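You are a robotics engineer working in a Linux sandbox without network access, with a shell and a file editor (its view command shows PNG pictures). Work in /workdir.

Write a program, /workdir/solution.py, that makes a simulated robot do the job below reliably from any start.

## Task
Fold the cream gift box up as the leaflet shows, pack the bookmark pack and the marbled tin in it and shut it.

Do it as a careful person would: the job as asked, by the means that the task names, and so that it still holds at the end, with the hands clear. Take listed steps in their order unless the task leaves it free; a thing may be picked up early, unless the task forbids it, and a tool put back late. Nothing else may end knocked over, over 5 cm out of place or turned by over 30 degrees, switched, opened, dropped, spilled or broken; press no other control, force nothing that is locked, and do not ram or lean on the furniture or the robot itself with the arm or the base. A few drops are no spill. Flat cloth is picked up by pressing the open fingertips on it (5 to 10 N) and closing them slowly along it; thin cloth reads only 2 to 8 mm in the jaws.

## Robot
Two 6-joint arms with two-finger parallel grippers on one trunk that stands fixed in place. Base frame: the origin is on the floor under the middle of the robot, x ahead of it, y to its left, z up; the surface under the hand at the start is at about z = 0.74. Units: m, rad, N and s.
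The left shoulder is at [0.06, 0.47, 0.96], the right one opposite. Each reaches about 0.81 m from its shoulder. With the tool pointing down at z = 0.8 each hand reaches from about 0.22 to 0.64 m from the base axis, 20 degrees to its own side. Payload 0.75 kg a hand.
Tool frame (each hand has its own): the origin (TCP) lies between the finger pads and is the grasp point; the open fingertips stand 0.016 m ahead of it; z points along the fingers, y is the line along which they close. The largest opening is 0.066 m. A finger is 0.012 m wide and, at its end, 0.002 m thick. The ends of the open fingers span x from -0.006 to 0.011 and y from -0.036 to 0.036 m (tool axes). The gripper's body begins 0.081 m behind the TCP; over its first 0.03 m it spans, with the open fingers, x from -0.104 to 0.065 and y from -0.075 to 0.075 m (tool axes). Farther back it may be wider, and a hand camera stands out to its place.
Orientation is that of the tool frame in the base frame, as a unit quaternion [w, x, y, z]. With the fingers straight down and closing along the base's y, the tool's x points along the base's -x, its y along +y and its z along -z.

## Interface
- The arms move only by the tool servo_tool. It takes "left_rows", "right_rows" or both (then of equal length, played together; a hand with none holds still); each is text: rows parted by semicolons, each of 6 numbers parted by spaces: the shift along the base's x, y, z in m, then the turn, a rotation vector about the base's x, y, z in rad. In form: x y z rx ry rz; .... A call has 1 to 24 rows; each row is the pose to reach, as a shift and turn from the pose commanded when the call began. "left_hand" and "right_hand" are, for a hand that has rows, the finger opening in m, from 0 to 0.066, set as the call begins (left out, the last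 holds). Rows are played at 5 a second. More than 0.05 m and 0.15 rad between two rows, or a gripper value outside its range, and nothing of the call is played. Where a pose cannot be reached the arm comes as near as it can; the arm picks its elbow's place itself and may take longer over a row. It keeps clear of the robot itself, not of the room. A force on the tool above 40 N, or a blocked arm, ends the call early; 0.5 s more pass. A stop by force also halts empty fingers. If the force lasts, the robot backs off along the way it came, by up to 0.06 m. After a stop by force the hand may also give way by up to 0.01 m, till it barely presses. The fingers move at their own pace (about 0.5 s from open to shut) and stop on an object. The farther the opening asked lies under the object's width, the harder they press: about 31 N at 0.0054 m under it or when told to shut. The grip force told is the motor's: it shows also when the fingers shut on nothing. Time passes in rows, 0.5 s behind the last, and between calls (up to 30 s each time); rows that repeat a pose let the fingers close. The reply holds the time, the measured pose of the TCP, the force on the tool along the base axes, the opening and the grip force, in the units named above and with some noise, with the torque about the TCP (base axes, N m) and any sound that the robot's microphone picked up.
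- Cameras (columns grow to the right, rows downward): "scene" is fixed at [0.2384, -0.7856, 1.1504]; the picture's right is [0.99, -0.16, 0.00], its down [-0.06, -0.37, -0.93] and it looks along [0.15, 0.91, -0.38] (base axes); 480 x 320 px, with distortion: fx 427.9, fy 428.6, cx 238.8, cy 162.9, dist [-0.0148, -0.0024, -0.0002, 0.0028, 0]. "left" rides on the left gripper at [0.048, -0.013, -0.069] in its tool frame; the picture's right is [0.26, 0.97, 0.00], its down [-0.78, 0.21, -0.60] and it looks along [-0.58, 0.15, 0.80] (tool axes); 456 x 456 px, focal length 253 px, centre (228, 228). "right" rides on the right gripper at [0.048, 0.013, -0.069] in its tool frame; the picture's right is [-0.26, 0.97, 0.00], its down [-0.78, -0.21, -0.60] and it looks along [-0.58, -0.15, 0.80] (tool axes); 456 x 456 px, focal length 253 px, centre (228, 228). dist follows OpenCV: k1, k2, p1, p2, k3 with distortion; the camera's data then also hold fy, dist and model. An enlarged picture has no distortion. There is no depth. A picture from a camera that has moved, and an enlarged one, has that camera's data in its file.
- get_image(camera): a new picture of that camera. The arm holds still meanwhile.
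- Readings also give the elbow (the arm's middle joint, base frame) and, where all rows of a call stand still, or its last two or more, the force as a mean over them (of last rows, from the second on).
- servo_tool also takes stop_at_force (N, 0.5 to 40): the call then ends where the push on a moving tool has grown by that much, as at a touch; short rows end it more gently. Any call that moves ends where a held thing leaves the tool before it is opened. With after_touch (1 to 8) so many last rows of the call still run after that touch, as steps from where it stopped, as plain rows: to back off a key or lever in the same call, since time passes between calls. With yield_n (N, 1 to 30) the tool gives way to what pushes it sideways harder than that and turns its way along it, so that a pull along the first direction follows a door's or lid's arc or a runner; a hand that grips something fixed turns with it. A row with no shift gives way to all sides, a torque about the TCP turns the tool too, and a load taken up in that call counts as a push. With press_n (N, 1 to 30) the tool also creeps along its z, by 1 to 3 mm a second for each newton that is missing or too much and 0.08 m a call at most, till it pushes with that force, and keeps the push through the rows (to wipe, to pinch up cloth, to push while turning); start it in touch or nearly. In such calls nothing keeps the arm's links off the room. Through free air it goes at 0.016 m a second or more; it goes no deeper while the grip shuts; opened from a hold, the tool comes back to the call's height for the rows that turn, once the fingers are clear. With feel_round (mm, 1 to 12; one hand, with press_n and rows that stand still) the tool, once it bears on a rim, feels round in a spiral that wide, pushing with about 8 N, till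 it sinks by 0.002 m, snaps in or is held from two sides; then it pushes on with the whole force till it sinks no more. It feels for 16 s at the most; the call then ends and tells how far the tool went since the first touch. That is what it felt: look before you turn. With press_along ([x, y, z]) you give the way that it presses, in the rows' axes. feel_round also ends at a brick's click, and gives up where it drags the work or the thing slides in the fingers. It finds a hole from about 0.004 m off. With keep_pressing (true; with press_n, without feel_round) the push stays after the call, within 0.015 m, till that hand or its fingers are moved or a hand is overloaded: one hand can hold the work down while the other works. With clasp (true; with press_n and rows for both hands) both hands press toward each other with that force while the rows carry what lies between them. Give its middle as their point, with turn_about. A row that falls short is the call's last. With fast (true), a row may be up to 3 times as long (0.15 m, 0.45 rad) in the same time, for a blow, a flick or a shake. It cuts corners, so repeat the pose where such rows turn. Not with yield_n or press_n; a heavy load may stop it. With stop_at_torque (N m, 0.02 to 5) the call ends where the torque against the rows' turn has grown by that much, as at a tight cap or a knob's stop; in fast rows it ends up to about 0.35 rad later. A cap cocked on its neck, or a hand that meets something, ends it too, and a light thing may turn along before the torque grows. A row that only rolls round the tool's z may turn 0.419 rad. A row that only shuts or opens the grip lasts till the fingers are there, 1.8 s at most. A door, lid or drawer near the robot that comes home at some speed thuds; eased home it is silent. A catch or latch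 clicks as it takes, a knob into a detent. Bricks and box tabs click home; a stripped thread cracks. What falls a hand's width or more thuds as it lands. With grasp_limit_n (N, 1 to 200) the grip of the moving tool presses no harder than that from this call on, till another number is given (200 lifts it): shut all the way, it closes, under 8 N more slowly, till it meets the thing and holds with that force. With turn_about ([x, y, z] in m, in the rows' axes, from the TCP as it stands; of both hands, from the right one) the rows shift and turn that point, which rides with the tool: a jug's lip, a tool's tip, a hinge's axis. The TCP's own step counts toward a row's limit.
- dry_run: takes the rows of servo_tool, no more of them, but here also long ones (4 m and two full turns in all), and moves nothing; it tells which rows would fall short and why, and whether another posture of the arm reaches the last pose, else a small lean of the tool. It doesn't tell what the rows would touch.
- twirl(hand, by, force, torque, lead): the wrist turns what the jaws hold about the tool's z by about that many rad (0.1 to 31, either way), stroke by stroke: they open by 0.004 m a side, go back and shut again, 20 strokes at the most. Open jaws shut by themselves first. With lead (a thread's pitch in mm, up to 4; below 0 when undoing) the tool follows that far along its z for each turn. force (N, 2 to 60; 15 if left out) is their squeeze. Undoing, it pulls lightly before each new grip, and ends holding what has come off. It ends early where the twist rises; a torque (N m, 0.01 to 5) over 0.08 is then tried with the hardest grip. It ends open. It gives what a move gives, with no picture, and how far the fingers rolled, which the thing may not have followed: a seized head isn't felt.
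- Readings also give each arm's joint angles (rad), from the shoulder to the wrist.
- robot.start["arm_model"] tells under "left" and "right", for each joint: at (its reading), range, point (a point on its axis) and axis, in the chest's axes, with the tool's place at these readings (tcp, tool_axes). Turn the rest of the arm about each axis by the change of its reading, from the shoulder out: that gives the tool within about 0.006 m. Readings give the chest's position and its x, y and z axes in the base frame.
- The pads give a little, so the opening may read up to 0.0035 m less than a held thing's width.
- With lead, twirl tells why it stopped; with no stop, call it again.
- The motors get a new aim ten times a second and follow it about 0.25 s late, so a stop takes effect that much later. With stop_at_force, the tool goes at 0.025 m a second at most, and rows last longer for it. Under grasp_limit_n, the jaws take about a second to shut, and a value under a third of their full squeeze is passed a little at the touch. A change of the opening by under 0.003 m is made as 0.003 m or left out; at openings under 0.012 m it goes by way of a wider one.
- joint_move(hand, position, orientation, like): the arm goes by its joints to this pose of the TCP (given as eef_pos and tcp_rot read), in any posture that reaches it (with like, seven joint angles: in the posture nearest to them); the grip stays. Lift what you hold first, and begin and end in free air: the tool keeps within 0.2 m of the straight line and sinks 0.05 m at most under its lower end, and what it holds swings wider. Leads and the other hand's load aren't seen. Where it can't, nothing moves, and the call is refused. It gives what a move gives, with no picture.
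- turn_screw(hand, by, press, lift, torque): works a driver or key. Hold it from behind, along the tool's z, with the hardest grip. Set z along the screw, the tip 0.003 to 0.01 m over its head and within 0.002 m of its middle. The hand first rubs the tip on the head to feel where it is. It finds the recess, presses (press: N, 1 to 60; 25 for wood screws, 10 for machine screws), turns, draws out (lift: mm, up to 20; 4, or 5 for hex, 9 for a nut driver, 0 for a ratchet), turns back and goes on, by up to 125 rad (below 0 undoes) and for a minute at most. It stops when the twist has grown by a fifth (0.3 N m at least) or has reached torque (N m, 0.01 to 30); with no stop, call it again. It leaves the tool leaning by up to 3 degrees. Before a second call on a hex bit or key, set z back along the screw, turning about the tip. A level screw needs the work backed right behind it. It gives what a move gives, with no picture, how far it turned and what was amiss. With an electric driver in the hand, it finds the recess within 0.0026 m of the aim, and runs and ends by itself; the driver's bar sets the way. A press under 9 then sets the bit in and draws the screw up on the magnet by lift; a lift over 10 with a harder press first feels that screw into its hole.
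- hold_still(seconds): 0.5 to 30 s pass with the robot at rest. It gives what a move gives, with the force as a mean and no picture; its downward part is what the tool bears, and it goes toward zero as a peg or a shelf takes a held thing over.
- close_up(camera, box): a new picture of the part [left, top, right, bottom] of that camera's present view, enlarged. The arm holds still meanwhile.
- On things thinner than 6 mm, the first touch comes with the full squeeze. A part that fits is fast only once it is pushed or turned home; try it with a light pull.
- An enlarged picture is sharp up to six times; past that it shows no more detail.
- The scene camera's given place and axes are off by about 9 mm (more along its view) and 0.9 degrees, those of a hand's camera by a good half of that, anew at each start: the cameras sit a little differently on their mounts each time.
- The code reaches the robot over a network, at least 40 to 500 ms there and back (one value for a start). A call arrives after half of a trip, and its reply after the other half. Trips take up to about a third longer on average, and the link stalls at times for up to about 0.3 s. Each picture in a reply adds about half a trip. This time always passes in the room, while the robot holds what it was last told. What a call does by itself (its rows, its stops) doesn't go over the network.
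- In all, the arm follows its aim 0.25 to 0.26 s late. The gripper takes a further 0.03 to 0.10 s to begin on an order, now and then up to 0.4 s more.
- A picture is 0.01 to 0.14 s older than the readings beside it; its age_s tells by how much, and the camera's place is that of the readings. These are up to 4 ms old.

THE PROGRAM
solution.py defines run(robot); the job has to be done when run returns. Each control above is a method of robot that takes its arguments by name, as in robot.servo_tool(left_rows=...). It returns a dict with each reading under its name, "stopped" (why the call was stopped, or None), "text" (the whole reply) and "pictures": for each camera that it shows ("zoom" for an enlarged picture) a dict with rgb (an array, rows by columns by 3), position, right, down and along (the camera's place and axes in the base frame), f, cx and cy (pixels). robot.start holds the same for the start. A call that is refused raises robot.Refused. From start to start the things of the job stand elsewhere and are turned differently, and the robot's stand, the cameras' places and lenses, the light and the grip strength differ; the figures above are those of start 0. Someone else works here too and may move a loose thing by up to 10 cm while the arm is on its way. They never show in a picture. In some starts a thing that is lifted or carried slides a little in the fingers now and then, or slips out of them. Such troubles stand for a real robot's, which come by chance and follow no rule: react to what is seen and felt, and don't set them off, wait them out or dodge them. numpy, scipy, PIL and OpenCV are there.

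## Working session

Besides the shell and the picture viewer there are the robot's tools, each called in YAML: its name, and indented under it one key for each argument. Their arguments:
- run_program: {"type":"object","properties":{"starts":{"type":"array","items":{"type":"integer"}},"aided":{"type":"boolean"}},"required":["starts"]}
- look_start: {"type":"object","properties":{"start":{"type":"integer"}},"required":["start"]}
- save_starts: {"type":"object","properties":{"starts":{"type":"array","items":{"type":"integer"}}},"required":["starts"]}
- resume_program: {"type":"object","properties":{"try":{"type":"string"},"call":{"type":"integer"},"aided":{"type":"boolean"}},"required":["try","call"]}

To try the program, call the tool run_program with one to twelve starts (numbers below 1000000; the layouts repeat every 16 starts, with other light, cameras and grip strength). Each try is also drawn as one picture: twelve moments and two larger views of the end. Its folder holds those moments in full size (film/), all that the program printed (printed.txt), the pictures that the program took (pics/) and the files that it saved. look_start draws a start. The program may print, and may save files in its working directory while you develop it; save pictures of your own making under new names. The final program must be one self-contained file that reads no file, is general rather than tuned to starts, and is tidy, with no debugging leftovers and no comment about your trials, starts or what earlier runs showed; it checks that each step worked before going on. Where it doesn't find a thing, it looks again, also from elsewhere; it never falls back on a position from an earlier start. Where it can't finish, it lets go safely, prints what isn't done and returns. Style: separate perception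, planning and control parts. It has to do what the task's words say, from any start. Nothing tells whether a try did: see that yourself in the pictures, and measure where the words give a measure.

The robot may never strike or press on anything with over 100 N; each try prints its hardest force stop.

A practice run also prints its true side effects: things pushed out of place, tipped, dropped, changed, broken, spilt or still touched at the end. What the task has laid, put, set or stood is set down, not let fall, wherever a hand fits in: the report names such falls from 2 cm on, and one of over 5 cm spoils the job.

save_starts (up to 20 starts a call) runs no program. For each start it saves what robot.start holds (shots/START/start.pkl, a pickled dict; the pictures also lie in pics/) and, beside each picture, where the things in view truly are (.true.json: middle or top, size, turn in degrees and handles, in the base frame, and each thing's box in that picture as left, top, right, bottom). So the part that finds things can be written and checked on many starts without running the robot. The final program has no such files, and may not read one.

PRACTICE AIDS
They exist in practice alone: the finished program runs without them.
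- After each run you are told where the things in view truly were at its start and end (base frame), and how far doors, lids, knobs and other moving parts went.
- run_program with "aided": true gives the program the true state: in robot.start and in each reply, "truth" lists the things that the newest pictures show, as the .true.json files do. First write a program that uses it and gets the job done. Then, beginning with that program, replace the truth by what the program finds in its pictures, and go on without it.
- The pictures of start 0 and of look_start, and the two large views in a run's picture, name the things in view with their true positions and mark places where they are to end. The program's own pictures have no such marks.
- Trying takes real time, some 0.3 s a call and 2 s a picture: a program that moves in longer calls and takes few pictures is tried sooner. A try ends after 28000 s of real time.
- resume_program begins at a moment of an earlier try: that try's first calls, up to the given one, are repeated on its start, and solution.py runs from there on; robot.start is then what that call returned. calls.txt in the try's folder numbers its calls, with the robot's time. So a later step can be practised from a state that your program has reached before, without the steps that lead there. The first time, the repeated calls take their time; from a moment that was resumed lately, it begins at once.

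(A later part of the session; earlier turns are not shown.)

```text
truly, at the start (base frame, m): cream gift box middle [0.377, 0.007, 0.741], turned -35.0 degrees; bookmark pack middle [0.484, -0.275, 0.749], turned 56.0 degrees; cream gift box inside top [0.378, 0.009, 0.743], turned -35.0 degrees; marbled tin middle [0.303, -0.23, 0.75], turned -14.0 degrees; cream gift box left side middle [0.283, 0.074, 0.741], turned to 0.0 degrees (shut 90.0, open 0.0); cream gift box back wall middle [0.429, 0.081, 0.741], turned to -0.0 degrees (shut 90.0, open 0.0); cream gift box left back ear middle [0.335, 0.147, 0.741], turned to 0.0 degrees (shut 90.0, open 0.0); cream gift box front wall middle [0.325, -0.066, 0.741], turned to -0.0 degrees (shut 90.0, open 0.0); cream gift box left front ear middle [0.23, -0.002, 0.741], turned to -0.0 degrees (shut 90.0, open 0.0); cream gift box wall top middle [0.31, -0.088, 0.741], turned to -0.0 degrees (shut 90.0, open 0.0); cream gift box lid middle [0.478, 0.15, 0.741], turned to -0.0 degrees (shut 90.0, open 0.0); cream gift box left lid wing middle [0.394, 0.213, 0.741], turned to 0.0 degrees (shut 90.0, open 0.0); cream gift box right side middle [0.471, -0.059, 0.741], turned to 0.0 degrees (shut 90.0, open 0.0); cream gift box inner wall middle [0.294, -0.11, 0.741], turned to 0.0 degrees (shut 90.0, open 0.0); cream gift box right back ear middle [0.523, 0.014, 0.741], turned to 0.0 degrees (shut 90.0, open 0.0); cream gift box right front ear middle [0.418, -0.135, 0.741], turned to -0.0 degrees (shut 90.0, open 0.0)
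truly, at the end (base frame, m): cream gift box middle [0.384, 0.043, 0.741], turned -2.0 degrees; bookmark pack middle [0.35, 0.047, 0.752], turned 178.0 degrees; cream gift box inside top [0.384, 0.044, 0.743], turned -2.0 degrees; marbled tin middle [0.417, 0.043, 0.753], turned 15.0 degrees; cream gift box left back ear middle [0.321, 0.109, 0.765], turned to 89.5 degrees (shut 90.0, open 0.0); cream gift box back wall middle [0.387, 0.11, 0.765], turned to 87.3 degrees (shut 90.0, open 0.0); cream gift box right back ear middle [0.452, 0.104, 0.765], turned to 89.5 degrees (shut 90.0, open 0.0); cream gift box lid middle [0.385, 0.05, 0.788], turned to 92.9 degrees (shut 90.0, open 0.0); cream gift box left lid wing middle [0.297, 0.05, 0.771], turned to 89.2 degrees (shut 90.0, open 0.0); cream gift box left side middle [0.293, 0.046, 0.765], turned to 89.2 degrees (shut 90.0, open 0.0); cream gift box wall top middle [0.382, -0.021, 0.789], turned to 83.5 degrees (shut 90.0, open 0.0); cream gift box front wall middle [0.382, -0.024, 0.765], turned to 89.4 degrees (shut 90.0, open 0.0); cream gift box inner wall middle [0.382, -0.017, 0.766], turned to 95.6 degrees (shut 90.0, open 0.0); cream gift box right lid wing middle [0.47, 0.044, 0.771], turned to 94.3 degrees (shut 90.0, open 0.0); cream gift box lid flap middle [0.382, -0.012, 0.769], turned to 86.7 degrees (shut 90.0, open 0.0); cream gift box right side middle [0.476, 0.039, 0.765], turned to 89.2 degrees (shut 90.0, open 0.0)
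truly, parts that move: cream gift box left side turns from 90 (shut) to 0 (open) degrees: 0 at the start, 0 to 144.3 on the way, 89.2 at the end; cream gift box back wall turns from 90 (shut) to 0 (open) degrees: -0 at the start, -7.4 to 90.5 on the way, 87.3 at the end; cream gift box left back ear turns from 90 (shut) to 0 (open) degrees: 0 at the start, -22.6 to 162.4 on the way, 89.5 at the end; cream gift box front wall turns from 90 (shut) to 0 (open) degrees: -0 at the start, -0.2 to 90.9 on the way, 89.4 at the end; cream gift box left front ear turns from 90 (shut) to 0 (open) degrees: -0 at the start, -22.7 to 153 on the way, 89.6 at the end; cream gift box wall top turns from 90 (shut) to 0 (open) degrees: -0 at the start, -0.2 to 98.3 on the way, 83.5 at the end; cream gift box lid turns from 90 (shut) to 0 (open) degrees: -0 at the start, -0.3 to 92.9 on the way, 92.9 at the end; cream gift box left lid wing turns from 90 (shut) to 0 (open) degrees: 0 at the start, 0 to 161.2 on the way, 89.2 at the end
0 things @0-47 t72 [375.8   4.9 -35.4] 
1 room @47-47 t72 [375.8   4.9 -35.4] 
2 ready @47-84 t140 [390.3 130.1  -3.1] 
3 up @84-180 t280 [388.3 136.3  -3.3] ns=84 nbe=-9 fs=84 ffe=-7 fbe=-7
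4 wall @180-204 t315 [385.5 135.6  -3.1] ri=4 ns=83 nfe=-9 nbe=-9 fs=84 ffe=-7 fbe=-7
5 in @204-235 t376 [385.6 139.3  -3.5] ri=5 ns=84 nbe=91 fs=84 ffe=-6 fbe=88
6 in @235-277 t452 [387.8   5.   -2.8] ri=5 ns=84 nfe=84 nbe=90 fs=84 ffe=83 fbe=88
Trouble: the front wall is not between the fingers @303
7 wall @277-398 t669 [394.3  52.1  -2.7] fr=90 ri=79 in=100 ns=89 nfe=90 nbe=87 fs=89 ffe=90
8 up @398-488 t814 [379.4  42.5  -2.2] fr=90 ri=79 fl=57 ns=89 nfe=90 nbe=87 nw=94 fs=89 fbe=87 fw=96
9 wall @488-504 t843 [381.6  41.6  -1.8] fr=90 ri=79 in=100 fl=57 ns=89 nfe=90 nbe=89 nw=89 fs=89 ffe=90 fbe=88
10 pack @504-527 t877 [382.1  42.4  -1.7] fr=90 ri=79 in=100 ba=38 fl=57 ns=89 nfe=90 nbe=89 nw=89 fbe=88 fw=96
11 tin @527-549 t906 [381.5  42.6  -1.6] fr=90 ri=79 in=100 fl=57 ns=89 nfe=90 nbe=89 nw=89 fs=89 ffe=90 fbe=88
12 box @549-580 t955 [381.9  43.3  -2.2] fr=89 ri=84 in=96 ba=87 li=93 fl=87 ns=89 nfe=90 nbe=90 nw=89 ffe=90 fbe=90

start 114: the program ran to its end; ended at 1001 s after 571 calls; force stops 0; side effects: none; picture: runs/080_start114/film.png
truly, at the start (base frame, m): cream gift box middle [0.523, 0.286, 0.741], turned -48.0 degrees; bookmark pack middle [0.488, 0.033, 0.749], turned 137.0 degrees; cream gift box inside top [0.524, 0.287, 0.743], turned -48.0 degrees; marbled tin middle [0.349, 0.045, 0.75], turned -93.0 degrees; cream gift box left front ear middle [0.377, 0.309, 0.741], turned to -0.0 degrees (shut 90.0, open 0.0); cream gift box left side middle [0.445, 0.371, 0.741], turned to 0.0 degrees (shut 90.0, open 0.0); cream gift box left back ear middle [0.512, 0.431, 0.741], turned to 0.0 degrees (shut 90.0, open 0.0); cream gift box front wall middle [0.456, 0.225, 0.741], turned to -0.0 degrees (shut 90.0, open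 0.0); cream gift box wall top middle [0.436, 0.207, 0.741], turned to -0.0 degrees (shut 90.0, open 0.0); cream gift box inner wall middle [0.416, 0.189, 0.741], turned to 0.0 degrees (shut 90.0, open 0.0); cream gift box right front ear middle [0.531, 0.138, 0.741], turned to -0.0 degrees (shut 90.0, open 0.0); cream gift box back wall middle [0.589, 0.346, 0.741], turned to -0.0 degrees (shut 90.0, open 0.0); cream gift box left lid wing middle [0.585, 0.483, 0.741], turned to 0.0 degrees (shut 90.0, open 0.0); cream gift box right side middle [0.6, 0.2, 0.741], turned to 0.0 degrees (shut 90.0, open 0.0); cream gift box lid middle [0.653, 0.403, 0.741], turned to -0.0 degrees (shut 90.0, open 0.0)
truly, at the end (base frame, m): cream gift box middle [0.391, -0.007, 0.741], turned 0.0 degrees; bookmark pack middle [0.357, -0.003, 0.752], turned 180.0 degrees; cream gift box inside top [0.391, -0.005, 0.743], turned 0.0 degrees; cream gift box wall top middle [0.39, -0.071, 0.789], turned to 86.7 degrees (shut 90.0, open 0.0); cream gift box front wall middle [0.39, -0.074, 0.765], turned to 89.4 degrees (shut 90.0, open 0.0); cream gift box inner wall middle [0.39, -0.067, 0.766], turned to 92.4 degrees (shut 90.0, open 0.0); cream gift box lid flap middle [0.39, -0.062, 0.767], turned to 85.9 degrees (shut 90.0, open 0.0); cream gift box left back ear middle [0.326, 0.057, 0.765], turned to 89.5 degrees (shut 90.0, open 0.0); cream gift box back wall middle [0.391, 0.061, 0.765], turned to 87.4 degrees (shut 90.0, open 0.0); cream gift box right front ear middle [0.453, -0.071, 0.765], turned to 89.6 degrees (shut 90.0, open 0.0); cream gift box right back ear middle [0.456, 0.056, 0.765], turned to 89.5 degrees (shut 90.0, open 0.0); cream gift box lid middle [0.391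, 0.0, 0.787], turned to 93.7 degrees (shut 90.0, open 0.0); cream gift box left side middle [0.299, -0.006, 0.765], turned to 89.4 degrees (shut 90.0, open 0.0); cream gift box left lid wing middle [0.303, -0.002, 0.77], turned to 89.2 degrees (shut 90.0, open 0.0); cream gift box right lid wing middle [0.476, -0.003, 0.77], turned to 94.3 degrees (shut 90.0, open 0.0); cream gift box right side middle [0.482, -0.008, 0.765], turned to 89.3 degrees (shut 90.0, open 0.0)
truly, parts that move: cream gift box left front ear turns from 90 (shut) to 0 (open) degrees: -0 at the start, -25.3 to 152.7 on the way, 89.6 at the end; cream gift box left side turns from 90 (shut) to 0 (open) degrees: 0 at the start, -0.2 to 145.2 on the way, 89.4 at the end; cream gift box left back ear turns from 90 (shut) to 0 (open) degrees: 0 at the start, -25.3 to 161.8 on the way, 89.5 at the end; cream gift box front wall turns from 90 (shut) to 0 (open) degrees: -0 at the start, -0.2 to 91.2 on the way, 89.4 at the end; cream gift box wall top turns from 90 (shut) to 0 (open) degrees: -0 at the start, -0.2 to 98.3 on the way, 86.7 at the end; cream gift box inner wall turns from 90 (shut) to 0 (open) degrees: 0 at the start, -1 to 107.2 on the way, 92.4 at the end; cream gift box right front ear turns from 90 (shut) to 0 (open) degrees: -0 at the start, -31.1 to 145.7 on the way, 89.6 at the end; cream gift box back wall turns from 90 (shut) to 0 (open) degrees: -0 at the start, -8.3 to 90.6 on the way, 87.4 at the end
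0 things @0-47 t83 [521.6 280.7 -48.1] 
Trouble: the tin cannot be made out @78
1 room @47-113 t193 [521.6 280.7 -48.1] 
2 ready @113-175 t302 [395.6 134.1  -0. ] 
3 up @175-265 t449 [386.9 139.9   0.3] ns=84 nfe=-11 nbe=-11 fs=86 ffe=-14 fbe=-14
4 wall @265-277 t468 [384.7 148.5  -0.3] ri=8 ns=84 nfe=-11 nbe=-11 fs=86 ffe=-14 fbe=-14
5 in @277-313 t541 [385.7 149.6  -0.7] ri=8 ns=84 nbe=91 fs=86 ffe=-14 fbe=89
6 in @313-356 t623 [393.5   7.7  -1.5] ri=8 ns=84 nfe=84 nbe=90 fs=83 ffe=82 fbe=88
7 wall @356-395 t698 [394.4   9.3  -1.1] fr=90 ri=79 in=100 ns=89 nfe=90 nbe=88 fs=89 ffe=90 fbe=88
8 up @395-476 t836 [384.9 -10.1  -0.7] fr=90 ri=79 fl=47 ns=89 nfe=90 nbe=88 nw=95 fs=89 fbe=88 fw=95
9 wall @476-492 t867 [386.3  -8.9  -0.6] fr=90 ri=79 in=100 fl=45 ns=89 nfe=90 nbe=89 nw=89 fs=89 ffe=90 fbe=89
10 pack @492-516 t906 [387.4  -8.2  -0.4] fr=90 ri=79 in=100 ba=39 fl=45 ns=89 nfe=90 nbe=89 nw=89 fbe=89 fw=95
11 tin @516-538 t941 [387.6  -9.4  -0.4] fr=90 ri=79 in=100 ba=39 fl=45 nfe=90 nw=89 fs=89 ffe=90 fbe=89 fw=95
12 box @538-569 t993 [387.9  -8.7  -0.7] fr=89 ri=87 in=92 ba=87 li=94 fl=86 ns=89 nfe=90 nbe=90 nw=89 ffe=90 fw=94

start 115: the program ran to its end; ended at 1093 s after 552 calls; force stops 0; side effects: none; picture: runs/080_start115/film.png
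truly, at the start (base frame, m): cream gift box middle [0.452, 0.147, 0.741], turned -165.0 degrees; bookmark pack middle [0.258, -0.233, 0.749], turned -144.0 degrees; cream gift box inside top [0.453, 0.146, 0.743], turned -165.0 degrees; marbled tin middle [0.582, -0.269, 0.75], turned -146.0 degrees; cream gift box right side middle [0.341, 0.117, 0.741], turned to 0.0 degrees (shut 90.0, open 0.0); cream gift box right back ear middle [0.365, 0.03, 0.741], turned to 0.0 degrees (shut 90.0, open 0.0); cream gift box right front ear middle [0.317, 0.206, 0.741], turned to -0.0 degrees (shut 90.0, open 0.0); cream gift box back wall middle [0.476, 0.06, 0.741], turned to -0.0 degrees (shut 90.0, open 0.0); cream gift box right lid wing middle [0.399, -0.052, 0.741], turned to 0.0 degrees (shut 90.0, open 0.0); cream gift box front wall middle [0.428, 0.234, 0.741], turned to -0.0 degrees (shut 90.0, open 0.0); cream gift box wall top middle [0.421, 0.26, 0.741], turned to -0.0 degrees (shut 90.0, open 0.0); cream gift box lid middle [0.499, -0.022, 0.741], turned to -0.0 degrees (shut 90.0, open 0.0); cream gift box inner wall middle [0.414, 0.286, 0.741], turned to 0.0 degrees (shut 90.0, open 0.0); cream gift box left side middle [0.563, 0.178, 0.741], turned to 0.0 degrees (shut 90.0, open 0.0); cream gift box left back ear middle [0.587, 0.091, 0.741], turned to 0.0 degrees (shut 90.0, open 0.0); cream gift box lid flap middle [0.52, -0.1, 0.741], turned to 0.0 degrees (shut 90.0, open 0.0)
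truly, at the end (base frame, m): cream gift box middle [0.386, -0.012, 0.741], turned -3.0 degrees; bookmark pack middle [0.354, -0.01, 0.752], turned -3.0 degrees; cream gift box inside top [0.386, -0.011, 0.743], turned -3.0 degrees; marbled tin middle [0.417, -0.011, 0.753], turned -103.0 degrees; cream gift box wall top middle [0.383, -0.076, 0.789], turned to 88.7 degrees (shut 90.0, open 0.0); cream gift box front wall middle [0.383, -0.079, 0.765], turned to 89.4 degrees (shut 90.0, open 0.0); cream gift box inner wall middle [0.383, -0.072, 0.766], turned to 90.7 degrees (shut 90.0, open 0.0); cream gift box lid flap middle [0.384, -0.068, 0.763], turned to 84.1 degrees (shut 90.0, open 0.0); cream gift box left back ear middle [0.324, 0.054, 0.765], turned to 89.6 degrees (shut 90.0, open 0.0); cream gift box back wall middle [0.389, 0.055, 0.765], turned to 87.5 degrees (shut 90.0, open 0.0); cream gift box right back ear middle [0.454, 0.048, 0.765], turned to 89.4 degrees (shut 90.0, open 0.0); cream gift box lid middle [0.386, -0.005, 0.785], turned to 95.2 degrees (shut 90.0, open 0.0); cream gift box left side middle [0.295, -0.008, 0.765], turned to 89.7 degrees (shut 90.0, open 0.0); cream gift box left lid wing middle [0.299, -0.003, 0.768], turned to 88.5 degrees (shut 90.0, open 0.0); cream gift box right lid wing middle [0.47, -0.011, 0.768], turned to 100.0 degrees (shut 90.0, open 0.0); cream gift box right side middle [0.478, -0.017, 0.765], turned to 89.7 degrees (shut 90.0, open 0.0)
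truly, parts that move: cream gift box right side turns from 90 (shut) to 0 (open) degrees: 0 at the start, 0 to 146.9 on the way, 89.7 at the end; cream gift box right back ear turns from 90 (shut) to 0 (open) degrees: 0 at the start, -28.7 to 156.2 on the way, 89.4 at the end; cream gift box right front ear turns from 90 (shut) to 0 (open) degrees: -0 at the start, -28.7 to 148.7 on the way, 89.6 at the end; cream gift box back wall turns from 90 (shut) to 0 (open) degrees: -0 at the start, -7.4 to 90.5 on the way, 87.5 at the end; cream gift box right lid wing turns from 90 (shut) to 0 (open) degrees: 0 at the start, 0 to 170.4 on the way, 100 at the end; cream gift box front wall turns from 90 (shut) to 0 (open) degrees: -0 at the start, -0.2 to 91.1 on the way, 89.4 at the end; cream gift box wall top turns from 90 (shut) to 0 (open) degrees: -0 at the start, -0.2 to 98.3 on the way, 88.7 at the end; cream gift box lid turns from 90 (shut) to 0 (open) degrees: -0 at the start, -0.1 to 95.2 on the way, 95.2 at the end
0 things @0-47 t90 [ 455.4  144.2 -165. ] 
1 room @47-56 t113 [ 455.4  144.2 -165. ] 
2 ready @56-132 t265 [393.1 131.5   0.3] 
3 up @132-222 t429 [393.5 133.7   0.3] ns=83 nbe=-8 fs=86 ffe=-13 fbe=-13
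4 wall @222-234 t450 [391.8 138.2  -0.6] ri=7 ns=83 nfe=-8 nbe=-8 fs=86 ffe=-13 fbe=-13
5 in @234-268 t528 [392.9 142.   -0.8] ri=7 ns=84 nbe=92 fs=86 ffe=-13 fbe=89
6 in @268-309 t617 [391.5   3.8  -1. ] ri=7 ns=84 nfe=84 nbe=92 fs=84 ffe=84 fbe=88
7 wall @309-352 t711 [389.6   5.2  -1. ] fr=90 ri=80 in=99 ns=89 nfe=90 nbe=89 fs=90 ffe=90 fbe=88
8 up @352-450 t898 [388.4 -14.1  -2.8] fr=90 ri=80 fl=47 ns=89 nfe=90 nbe=89 nw=95 fs=90 fbe=88 fw=101
9 wall @450-466 t933 [388.7 -13.2  -2.5] fr=90 ri=80 in=99 fl=47 ns=89 nfe=90 nbe=89 nw=88 fs=90 ffe=90 fbe=89
10 pack @466-488 t970 [388.8 -12.1  -2.7] fr=90 ri=80 in=99 ba=39 fl=47 ns=89 nfe=90 nbe=89 nw=88 fbe=89 fw=101
11 tin @488-511 t1006 [389.2 -10.8  -3. ] fr=90 ri=80 in=99 ba=39 fl=47 ns=89 nfe=90 nbe=89 nw=88 ffe=90 fw=101
12 box @511-550 t1083 [388.5 -12.9  -2.9] fr=89 ri=89 in=91 ba=88 li=95 fl=84 ns=90 nfe=90 nw=88 fs=90 ffe=90 fw=100

start 116: the program ran to its end; ended at 804 s after 494 calls; force stops 0; side effects: none; picture: runs/080_start116/film.png
truly, at the start (base frame, m): cream gift box middle [0.434, 0.026, 0.741], turned -26.0 degrees; bookmark pack middle [0.569, -0.234, 0.749], turned 89.0 degrees; cream gift box inside top [0.435, 0.028, 0.743], turned -26.0 degrees; marbled tin middle [0.411, -0.24, 0.75], turned -14.0 degrees; cream gift box left side middle [0.331, 0.077, 0.741], turned to 0.0 degrees (shut 90.0, open 0.0); cream gift box left back ear middle [0.37, 0.157, 0.741], turned to 0.0 degrees (shut 90.0, open 0.0); cream gift box left front ear middle [0.29, -0.006, 0.741], turned to -0.0 degrees (shut 90.0, open 0.0); cream gift box back wall middle [0.474, 0.107, 0.741], turned to -0.0 degrees (shut 90.0, open 0.0); cream gift box left lid wing middle [0.418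, 0.232, 0.741], turned to 0.0 degrees (shut 90.0, open 0.0); cream gift box inner wall middle [0.371, -0.103, 0.741], turned to 0.0 degrees (shut 90.0, open 0.0); cream gift box right front ear middle [0.497, -0.107, 0.741], turned to -0.0 degrees (shut 90.0, open 0.0); cream gift box front wall middle [0.395, -0.055, 0.741], turned to -0.0 degrees (shut 90.0, open 0.0); cream gift box lid middle [0.511, 0.184, 0.741], turned to -0.0 degrees (shut 90.0, open 0.0); cream gift box wall top middle [0.383, -0.079, 0.741], turned to -0.0 degrees (shut 90.0, open 0.0); cream gift box right side middle [0.538, -0.024, 0.741], turned to 0.0 degrees (shut 90.0, open 0.0); cream gift box right back ear middle [0.577, 0.056, 0.741], turned to 0.0 degrees (shut 90.0, open 0.0)
truly, at the end (base frame, m): cream gift box middle [0.381, -0.005, 0.741], turned -7.0 degrees; bookmark pack middle [0.348, 0.001, 0.752], turned 174.0 degrees; cream gift box inside top [0.381, -0.003, 0.743], turned -7.0 degrees; marbled tin middle [0.415, -0.006, 0.753], turned 11.0 degrees; cream gift box wall top middle [0.373, -0.068, 0.789], turned to 81.8 degrees (shut 90.0, open 0.0); cream gift box front wall middle [0.372, -0.071, 0.765], turned to 89.4 degrees (shut 90.0, open 0.0); cream gift box inner wall middle [0.373, -0.064, 0.766], turned to 97.2 degrees (shut 90.0, open 0.0); cream gift box lid flap middle [0.374, -0.06, 0.771], turned to 87.5 degrees (shut 90.0, open 0.0); cream gift box left front ear middle [0.311, -0.06, 0.766], turned to 89.6 degrees (shut 90.0, open 0.0); cream gift box left back ear middle [0.324, 0.066, 0.765], turned to 89.5 degrees (shut 90.0, open 0.0); cream gift box right front ear middle [0.435, -0.076, 0.766], turned to 89.6 degrees (shut 90.0, open 0.0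); cream gift box back wall middle [0.389, 0.062, 0.765], turned to 87.2 degrees (shut 90.0, open 0.0); cream gift box right back ear middle [0.454, 0.05, 0.765], turned to 89.5 degrees (shut 90.0, open 0.0); cream gift box lid middle [0.382, 0.002, 0.789], turned to 91.9 degrees (shut 90.0, open 0.0); cream gift box left lid wing middle [0.295, 0.01, 0.772], turned to 89.5 degrees (shut 90.0, open 0.0); cream gift box left side middle [0.29, 0.007, 0.765], turned to 89.1 degrees (shut 90.0, open 0.0)
truly, parts that move: cream gift box left side turns from 90 (shut) to 0 (open) degrees: 0 at the start, 0 to 144 on the way, 89.1 at the end; cream gift box left back ear turns from 90 (shut) to 0 (open) degrees: 0 at the start, -22 to 161.5 on the way, 89.5 at the end; cream gift box left front ear turns from 90 (shut) to 0 (open) degrees: -0 at the start, -22 to 154.7 on the way, 89.6 at the end; cream gift box back wall turns from 90 (shut) to 0 (open) degrees: -0 at the start, -8.3 to 90.6 on the way, 87.2 at the end; cream gift box left lid wing turns from 90 (shut) to 0 (open) degrees: 0 at the start, 0 to 163.6 on the way, 89.5 at the end; cream gift box inner wall turns from 90 (shut) to 0 (open) degrees: 0 at the start, -1.4 to 109.8 on the way, 97.2 at the end; cream gift box right front ear turns from 90 (shut) to 0 (open) degrees: -0 at the start, -20.8 to 148 on the way, 89.6 at the end; cream gift box front wall turns from 90 (shut) to 0 (open) degrees: -0 at the start, -0.2 to 90.8 on the way, 89.4 at the end
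0 things @0-47 t72 [434.   20.5 -26.8] 
1 room @47-47 t72 [434.   20.5 -26.8] 
2 ready @47-93 t150 [390.4 130.4  -3.5] 
3 up @93-190 t289 [400.6 139.2  -5. ] ns=83 nfe=-9 nbe=-9 fs=85 ffe=-5 fbe=-5
4 wall @190-202 t306 [398.6 140.8  -5.2] ri=8 ns=83 nfe=-9 nbe=-9 fs=85 ffe=-5 fbe=-5
5 in @202-234 t370 [394.5 144.7  -4. ] ri=8 ns=84 nbe=90 fs=85 ffe=-5 fbe=90
6 in @234-276 t445 [391.5  -2.9  -5.9] ri=8 ns=84 nfe=86 nbe=90 fs=83 ffe=83 fbe=89
7 wall @276-320 t533 [392.6  -1.1  -6. ] fr=90 ri=80 in=99 ns=89 nfe=90 nbe=89 fs=89 ffe=90 fbe=88
8 up @320-401 t659 [379.1  -7.9  -7.1] fr=90 ri=80 fl=44 ns=89 nfe=90 nbe=89 nw=96 fs=89 fbe=88 fw=95
9 wall @401-417 t688 [381.4  -8.6  -6.9] fr=90 ri=80 in=99 fl=43 ns=89 nfe=90 nbe=89 nw=90 fs=89 ffe=90 fbe=89
10 pack @417-439 t719 [382.2  -8.1  -6.6] fr=90 ri=80 in=99 ba=37 fl=43 ns=89 nfe=90 nbe=89 nw=90 ffe=90 fbe=89
11 tin @439-461 t749 [382.3  -8.2  -6.7] fr=90 ri=80 in=99 ba=37 fl=43 nfe=90 nw=90 fs=89 ffe=90 fbe=89 fw=95
12 box @461-492 t796 [381.1  -7.6  -8. ] fr=89 ri=82 in=97 ba=87 li=92 fl=88 ns=89 nfe=90 nbe=90 nw=90 ffe=90 fw=94
```

```bash
cd /workdir && ls && ls runs | tail -15 && wc -l src/*.py && diff -r src src_080 && echo same; cat tools/build.sh; cat tools/lg.sh
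```

```text
__pycache__
dev
pics
runs
shots
solution.py
src
src_069
src_070
src_072
src_073
src_074
src_080
start0
tmp
tools
079_start104
079_start105
079_start106
079_start98
079_start99
080_start102
080_start108
080_start109
080_start110
080_start111
080_start112
080_start113
080_start114
080_start115
080_start116
   184 src/a_geometry.py
   212 src/b_shapes.py
   404 src/c_perception.py
   505 src/d_planning.py
   244 src/e_control.py
   119 src/f_watch.py
   146 src/g_skills.py
   350 src/h_folding.py
   145 src/i_job.py
  2309 total
same
#!/bin/bash
# usage: tools/build.sh [dev files...]  (none = final program)
cd /workdir; cat src/[a-z]_*.py "$@" > solution.py; python3 -m py_compile solution.py
#!/bin/bash
# lg.sh run from to [width]
awk -v a=$2 -v b=$3 '{n=($1=="LOOK"||$1=="STOP"||$1=="REACH"||$1=="SIGHT")?$2:$1; if(n+0>=a&&n+0<=b&&$1!="REACH")print}' /workdir/runs/$1/log.txt | sed 's/  */ /g; s/\[ /[/g; s/ \]/]/g; s/^ //; s/ at / /g; s/ miss / m/g; s/hand out of reach, approached as far as the arm can/OOR/' | cut -c1-${4:-150}
```

```bash
cd /workdir && grep -n "def turning_holds" -A45 src/d_planning.py
```

```text
347:def turning_holds(box):
348-    """The ways for two hands to press on the box, as far as it is folded."""
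349-    if max(box.values[3:]) < 5:
350-        points = mirrored((60, -140), (115, -90), (115, 90), (60, 210)) + [(0, -30), (0, 140)]
351-        return drag_holds(HANDS, [(x, y, 3) for x, y in points], 16, (-35, -18, 0, 18))
352-    if abs(wrapped(box.spot[2])) > 30 and box['back'] < 5:
353-        return drag_holds(HANDS, [(x, y, 3) for x, y in mirrored((45, 0), (55, 190))], 16, (-12, 0, 12))
354-    holds = [HOLD_FRONT_WALL] if box['front'] < 5 else [HOLD_BASE_FROM_FRONT]
355-    return holds + [Hold('left', (0, y, 3.5), hand_turn((1, 0), (0, lean)), 40)
356-                    for y in (150, 190) for lean in (0, 15) if box['back'] < 5]
357-
358-
359-def shifting_holds(box):
360-    """The ways for one hand to press on the box: near its middle, else it would swing round."""
361-    if max(box.values[3:]) < 5:
362-        return drag_holds(HANDS, [(0, 50, 3)], 60, (-35, -18, 0, 18))
363-    return drag_holds(HANDS, [(0, 15, 3)], 44, (-12, 0, 12))
364-
365-
366-def box_stroke(box, goal, ground, others):
367-    """The holds and the spots for sliding the box toward `goal`. It turns under two hands only."""
368-    middle, end = (to_world(spot, BLANK_MIDDLE)[0, :2] for spot in (box.spot, goal))
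369-    turn = wrapped(goal[2] - box.spot[2])
370-    if abs(turn) > SLIGHT_TURN:
371-        for place in (end, (end + middle) / 2, middle):
372-            spots = route(box.spot, place - middle, turn, BLANK_MIDDLE)
373-            holds, count = two_handed_stroke(turning_holds(box), spots, ground)
374-            if count == len(spots) and (abs(turn) < 20 or not crowding(box, spots[1:], ground, others)):
375-                return holds, spots[1:]
376-        place, turn = turning_place(box, turn, ground, others)
377-        if np.linalg.norm(place - middle) > 30:
378-            end = place
379-        else:
380-            spots = route(box.spot, place - middle, turn, BLANK_MIDDLE)
381-            holds, count = two_handed_stroke(turning_holds(box), spots, ground)
382-            if count > 1:
383-                return holds, spots[1:count]
384-    spots = route(box.spot, end - middle, 0, BLANK_MIDDLE)
385-    holds, count = one_handed_stroke(shifting_holds(box), spots, ground)
386-    return holds, spots[1:count]
387-
388-
389-def item_stroke(item, goal, ground):
390-    spots = route(item.spot, goal[:2] - item.spot[:2], wrapped(goal[2] - item.spot[2]), np.zeros(3))
391-    holds, count = one_handed_stroke(drag_holds(['right'], [(0, 0, item.height + 1)], 24, (-20, 0, 20)), spots, ground)
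392-    return holds, spots[1:count]
```

```bash
cd /workdir && cat src/i_job.py; cat runs/080_start109/printed.txt | tail -20; cat runs/080_start114/printed.txt | tail -20
```

```text
# ======================================================================================
# The job
# ======================================================================================

class Job(Packer):
    """The steps of the job. Each begins by looking, so that it can be taken again."""

    strip_is_creased = False

    def steps(self):
        return [('find the things', self.survey),
                ('make room', self.make_room),
                ('lay the blank ready', self.lay_ready),
                ('fold the sides up', self.fold_sides),
                ('crease the inner wall', self.crease_strip),
                ('turn the back ears in', self.turn_back_ears),
                ('turn the front ears in', self.turn_front_ears),
                ('lock the front wall', self.lock_front),
                ('fold the wings and the flap up', self.fold_lid),
                ('raise the back wall', self.fold_back),
                *(('pack the ' + item.name, functools.partial(self.pack_item, item)) for item in self.watch.items),
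                ('shut the box', self.shut)]

    def survey(self):
        watch = self.watch
        watch.search_blank()
        watch.calibration.spots.append(self.box.spot)
        for hand in HANDS:
            if self.calibrate(hand, 5) < 2:
                raise Trouble('the blank does not show')
            watch.survey += self.scan(hand)
        for item in watch.items:
            if not watch.search_item(item, watch.survey[-8:]):
                self.find(item)
        watch.map_table()

    def make_room(self):
        for item in sorted(self.watch.items, key=lambda item: item.spot[1]):
            if item.doubts[0] >= TOUCHED[0]:
                self.find(item)
            if is_in_the_way(item):
                self.clear_away(item)

    def lay_ready(self):
        self.bring('near side')
        self.watch.calibration.spots.append(self.box.spot)
        for hand in HANDS[::-1]:
            self.calibrate(hand, 3)

    def fold_sides(self):
        for name in ('near side', 'far side'):
            self.fold_up(name)

    def crease_strip(self):
        """Leaves the edge of the inner wall standing off the table, for a finger to get under."""
        self.fold_up('strip', flat=True)
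        self.strip_is_creased = True

    def turn_back_ears(self):
        self.bring('back ears')
        self.turn_ears(BACK_EARS, HOLD_FRONT_WALL, 166, 80)

    def turn_front_ears(self):
        self.bring('front ears')
        self.turn_ears(FRONT_EARS, HOLD_BACK_WALL, 153, 78)

    def lock_front(self):
        if not self.front_stands():
            self.motion.clicks = 0
        if not self.tabs_are_home():
            if self.box['front'] < 10 and not self.strip_is_creased:
                self.crease_strip()
            self.bring('front')
            self.strip_is_creased = False
            self.roll_front()
            self.pinch_tabs_home()
            if not (self.tabs_are_home() and self.front_stands()):
                raise Trouble('the tabs have not clicked home')

    def fold_lid(self):
        for name in ('near wing', 'far wing', 'flap'):
            self.fold_up(name)

    def fold_back(self):
        self.bring('back')
        self.raise_back()
        self.inspect('left', self.box, (0, 80, 25), ['back'])

    def pack_item(self, item):
        self.bring('pack')
        self.park('left')
        if not self.is_packed(item):
            self.pack(item)
            if not self.is_packed(item):
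                raise Trouble('the %s does not lie right' % item.name)

    def shut(self):
        gap = self.lid_gap()
        if gap > 11:
            self.bring('shut')
            self.approach('right', pressing(HOLD_RIM_LOW).raised(45) if gap > 35 else BEFORE_FLAP, creases=['back'])
            if gap > 35:
                self.swing_lid()
            else:
                self.catch_lid(180 - gap)
            if 180 - gap < LOW_LID:
                self.tuck_flap()
            self.press_lid_home()
            gap = self.lid_gap()
        if 1.5 < gap <= 11:
            self.press(PRESS_LID, 6)
            gap = self.lid_gap()
        if gap > 5:
            raise Trouble('the lid does not stay shut')

    def recover(self):
        """Gets both hands clear of the work, which may go along with them. The lower hand may be
        holding it down, and leaves last."""
        self.box.doubts[:3] = DRAGGED
        for hand in sorted(HANDS, key=lambda hand: -self.arms[hand].pose.tip[2]):
            self.motion.back_out(hand, max(self.floor, TABLE + 140))
        for hand in HANDS:
            self.motion.unflip(hand)
            self.park(hand)

    def take(self, step, tries=8):
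        """Tells whether the step was done."""
        for attempt in range(tries):
            try:
                if attempt:
                    self.recover()
                step()
                return True
            except Trouble as trouble:
                print('Trouble:', trouble)
        return False


def run(robot):
    job = Job(robot)
    steps = job.steps()
    while steps and job.take(steps[0][1]):
        steps.pop(0)
    job.take(job.recover)
    print('Not done: ' + ', '.join(name for name, _ in steps) if steps else 'The box is folded, packed and shut.')
0 things @0-47 t89 [526.1 278.4 -38.2] 
Trouble: the bookmark pack cannot be made out @68
1 room @47-113 t219 [526.1 278.4 -38.2] 
2 ready @113-175 t336 [399.5 130.7  -1.2] 
3 up @175-265 t497 [398.3 125.4  -0. ] ns=84 nfe=-12 nbe=-12 fs=84 ffe=-8 fbe=-8
4 wall @265-286 t531 [391.1 142.7  -1. ] ri=8 ns=84 nfe=-12 nbe=-12 fs=84 ffe=-8 fbe=-8
5 in @286-318 t602 [389.6 144.5  -0.9] ri=8 ns=85 nbe=91 fs=84 ffe=-8 fbe=90
6 in @318-362 t691 [391.7   7.5  -2.1] ri=8 ns=84 nfe=82 nbe=91 fs=82 ffe=84 fbe=89
7 wall @362-401 t773 [389.7   8.5  -2.3] fr=90 ri=80 in=99 ns=89 nfe=90 nbe=91 fs=89 ffe=90 fbe=85
8 up @401-533 t1015 [387.7 -22.2   0.1] fr=90 ri=80 in=99 fl=56 nfe=90 nbe=90 nw=95 fs=89 fbe=85 fw=100
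9 wall @533-549 t1048 [387.7 -23.1   0.5] fr=90 ri=80 in=99 fl=54 ns=89 nfe=90 nbe=90 nw=89 fs=89 ffe=90 fbe=89
10 pack @549-571 t1085 [389.6 -22.4   0.3] fr=90 ri=80 in=99 ba=38 fl=54 ns=89 nfe=90 nbe=90 nw=89 fbe=89 fw=100
11 tin @571-591 t1118 [390.  -22.6   0.4] fr=90 ri=80 in=99 ba=38 fl=54 nfe=90 nw=89 fs=89 ffe=90 fbe=89 fw=100
12 box @591-622 t1175 [389.5 -22.5  -0.1] fr=89 ri=86 in=93 ba=87 li=93 fl=87 ns=89 nfe=90 nbe=90 nw=89 ffe=90 fw=99
0 things @0-47 t83 [521.6 280.7 -48.1] 
Trouble: the tin cannot be made out @78
1 room @47-113 t193 [521.6 280.7 -48.1] 
2 ready @113-175 t302 [395.6 134.1  -0. ] 
3 up @175-265 t449 [386.9 139.9   0.3] ns=84 nfe=-11 nbe=-11 fs=86 ffe=-14 fbe=-14
4 wall @265-277 t468 [384.7 148.5  -0.3] ri=8 ns=84 nfe=-11 nbe=-11 fs=86 ffe=-14 fbe=-14
5 in @277-313 t541 [385.7 149.6  -0.7] ri=8 ns=84 nbe=91 fs=86 ffe=-14 fbe=89
6 in @313-356 t623 [393.5   7.7  -1.5] ri=8 ns=84 nfe=84 nbe=90 fs=83 ffe=82 fbe=88
7 wall @356-395 t698 [394.4   9.3  -1.1] fr=90 ri=79 in=100 ns=89 nfe=90 nbe=88 fs=89 ffe=90 fbe=88
8 up @395-476 t836 [384.9 -10.1  -0.7] fr=90 ri=79 fl=47 ns=89 nfe=90 nbe=88 nw=95 fs=89 fbe=88 fw=95
9 wall @476-492 t867 [386.3  -8.9  -0.6] fr=90 ri=79 in=100 fl=45 ns=89 nfe=90 nbe=89 nw=89 fs=89 ffe=90 fbe=89
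10 pack @492-516 t906 [387.4  -8.2  -0.4] fr=90 ri=79 in=100 ba=39 fl=45 ns=89 nfe=90 nbe=89 nw=89 fbe=89 fw=95
11 tin @516-538 t941 [387.6  -9.4  -0.4] fr=90 ri=79 in=100 ba=39 fl=45 nfe=90 nw=89 fs=89 ffe=90 fbe=89 fw=95
12 box @538-569 t993 [387.9  -8.7  -0.7] fr=89 ri=87 in=92 ba=87 li=94 fl=86 ns=89 nfe=90 nbe=90 nw=89 ffe=90 fw=94
```

```bash
cd /workdir && tools/lg.sh 080_start113 176 206 170
```

```text
176 t276 R n2 [-43.5 -407.2 222.] m[-1.4 -0.5 -0.] w65.8 F[1. 1. -4.] g0 | ns=84 nfe=-9 nbe=-9 fs=84 ffe=-7 fbe=-7
177 t278 R n3 [-42. -406.5 198.] m[0. 0.2 -2.] w65.8 F[-1. 1. 4.] g0 | ns=84 nfe=-9 nbe=-9 fs=84 ffe=-7 fbe=-7
178 t279 L n2 [110.2 17.1 93.3] m[-0.3 2.1 -1.2] w65.5 F[-11. 8. 0.] g0 | ns=84 nbe=-9 fs=84 ffe=-7 fbe=-7
179 t280 L n3 [110.7 16.8 72.1] m[0.2 1.8 -0.4] w65.5 F[2. -1. 3.] g0 | ns=84 nbe=-9 fs=84 ffe=-7 fbe=-7
LOOK 180 l box ok=1 q=0.87 n=86 tries=1 cpu1.2 spot [388.3 136.3 -3.3] d[-4.2 2.3 -0.4] bias [0.3 -0.2 0.2] err [-0.7 -3.2 0.2] ns=84/84~2 nbe=-7/-9~5 fs=85/84~1 ffe=-6/-
181 t284 L n8 [-5.4 -139.5 93.8] m[-5.4 -3.5 -0.7] w65.5 F[-10. 14. -0.] g0 | ns=84 nfe=-9 nbe=-9 fs=84 ffe=-7 fbe=-7
182 t285 L n3 [-4. -139.7 72.4] m[-4. -3.7 -0.1] w65.5 F[1. -2. 4.] g0 | ns=84 nfe=-9 nbe=-9 fs=84 ffe=-7 fbe=-7
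LOOK 183 l box ok=1 q=0.88 n=85 tries=1 cpu0.7 spot [387.7 137. -3.2] d[-0.6 0.7 0.1] bias [0.2 -0.3 -0.3] err [-1.3 -2.5 0.2] ns=84/84~2 nfe=-8/-9~1 nbe=-7/-9~5 fs=86/84
184 t287 L n2 [-1. -136.7 19.6] m[-1. 0.6 -1.4] w65.5 F[-10. 13. 2.] g0 | ns=84 nfe=-9 nbe=-9 fs=84 ffe=-7 fbe=-7
185 t289 L n5 [-1.7 -136.5 0.9] m[-1.7 0.8 -0.1] w64.5 F[-9. 15. 24.] g0 | ns=84 nfe=-9 nbe=-9 fs=84 ffe=-7 fbe=-7
186 t290 L n4 [-1.6 -136.3 1.] m[-1.6 -2. -0.2] w60.0 F[5. -9. 21.] g8 | ns=84 nfe=-9 nbe=-9 fs=84 ffe=-7 fbe=-7
187 t292 L n5 [-1.4 -124.4 13.] m[-1.4 4.3 -5.8] w39.3 F[-0. 2. 20.] g0 | ri=4 ns=83 nfe=-9 nbe=-9 fs=84 ffe=-7 fbe=-7
188 t294 L n1 [-1.2 -126. 14.5] m[-1.2 4.9 -5.7] w42.3 F[-1. 4. 7.] g0 | ri=4 ns=83 nfe=-9 nbe=-9 fs=84 ffe=-7 fbe=-7
189 t296 L n6 [-2.1 -133.4 59.4] m[-2.1 -1.4 -0.9] w55.3 F[-10. 12. 1.] g0 | ri=4 ns=83 nfe=-9 nbe=-9 fs=84 ffe=-7 fbe=-7
190 t297 L n2 [0. -133.6 87.9] m[0. 2.4 -6.6] w66.0 F[2. -2. -5.] g0 | ri=4 ns=83 nfe=-9 nbe=-9 fs=84 ffe=-7 fbe=-7
191 t298 L n3 [-0.5 -136.4 72.7] m[-0.5 -0.4 0.2] w66.0 F[2. -2. 3.] g0 | ri=4 ns=83 nfe=-9 nbe=-9 fs=84 ffe=-7 fbe=-7
LOOK 192 l box ok=1 q=0.88 n=85 tries=1 cpu1.0 spot [386.2 136.7 -3.3] d[-1.4 -0.3 -0.] bias [0. 0. -0.2] err [-1.3 -1.8 0.] ri=3/4~3 ns=84/83~2 nfe=-8/-9~1 nbe=-7/-9~5 f
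193 t300 L n2 [0. -134.5 20.7] m[0. 2.8 -1.5] w66.0 F[-2. 4. 4.] g0 | ri=4 ns=83 nfe=-9 nbe=-9 fs=84 ffe=-7 fbe=-7
194 t302 L n5 [-0.5 -134.9 1.9] m[-0.5 2.4 -0.3] w66.0 F[-6. 10. 23.] g0 | ri=4 ns=83 nfe=-9 nbe=-9 fs=84 ffe=-7 fbe=-7
195 t303 L n4 [-0.5 -133.8 1.7] m[-0.5 0.5 -0.5] w63.5 F[2. -3. 24.] g7 | ri=4 ns=83 nfe=-9 nbe=-9 fs=84 ffe=-7 fbe=-7
196 t305 L n4 [-0.7 -133.9 2.7] m[-0.7 0.4 -0.1] w63.3 F[5. -5. 22.] g7 | ri=5 ns=83 nfe=-9 nbe=-9 fs=84 ffe=-7 fbe=-7
197 t306 L n4 [-0.6 -133.9 3.1] m[-0.6 0.4 -0.3] w63.3 F[5. -6. 22.] g7 | ri=5 ns=83 nfe=-9 nbe=-9 fs=84 ffe=-7 fbe=-7
198 t308 L n4 [-0.4 -133.6 3.5] m[-0.4 0.7 -0.4] w63.3 F[5. -6. 23.] g7 | ri=6 ns=83 nfe=-9 nbe=-9 fs=84 ffe=-7 fbe=-7
199 t310 L n4 [0.3 -125. 15.7] m[0.3 4.8 -3.8] w49.0 F[-2. 6. 22.] g0 | ri=4 ns=83 nfe=-9 nbe=-9 fs=84 ffe=-7 fbe=-7
200 t311 L n1 [0.7 -126.8 16.6] m[0.7 5.1 -4.3] w51.7 F[-4. 5. 7.] g0 | ri=4 ns=83 nfe=-9 nbe=-9 fs=84 ffe=-7 fbe=-7
201 t313 L n6 [-3. -137.5 59.2] m[-3. -0.8 -1.1] w64.8 F[-10. 12. 2.] g0 | ri=4 ns=83 nfe=-9 nbe=-9 fs=84 ffe=-7 fbe=-7
202 t314 L n2 [-3. -136.3 87.2] m[-3. -0.3 -7.3] w64.8 F[1. -2. -6.] g0 | ri=4 ns=83 nfe=-9 nbe=-9 fs=84 ffe=-7 fbe=-7
203 t315 L n3 [-1.2 -137.7 72.5] m[-1.2 -1.7 0.] w64.8 F[-1. 1. 3.] g0 | ri=4 ns=83 nfe=-9 nbe=-9 fs=84 ffe=-7 fbe=-7
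LOOK 204 l box ok=1 q=0.87 n=85 tries=1 cpu1.0 spot [385.5 135.6 -3.1] d[-0.7 -1.1 0.1] bias [-0.1 0.1 -0.5] err [-1.8 -1.9 0.3] ri=5/4~3 ns=84/83~2 nfe=-8/-9~1 nbe=-7/-9
205 t318 L n6 [-94.3 103. 95.2] m[2.6 -1.9 -1.8] w39.8 F[4. -5. -3.] g0 | ri=4 ns=83 nfe=-9 nbe=-9 fs=84 fbe=-7
206 t320 L n3 [-96.1 105.5 71.9] m[0.7 0.7 -3.1] w39.8 F[1. -2. 4.] g0 | ri=4 ns=83 nfe=-9 nbe=-9 fs=84 fbe=-7
```

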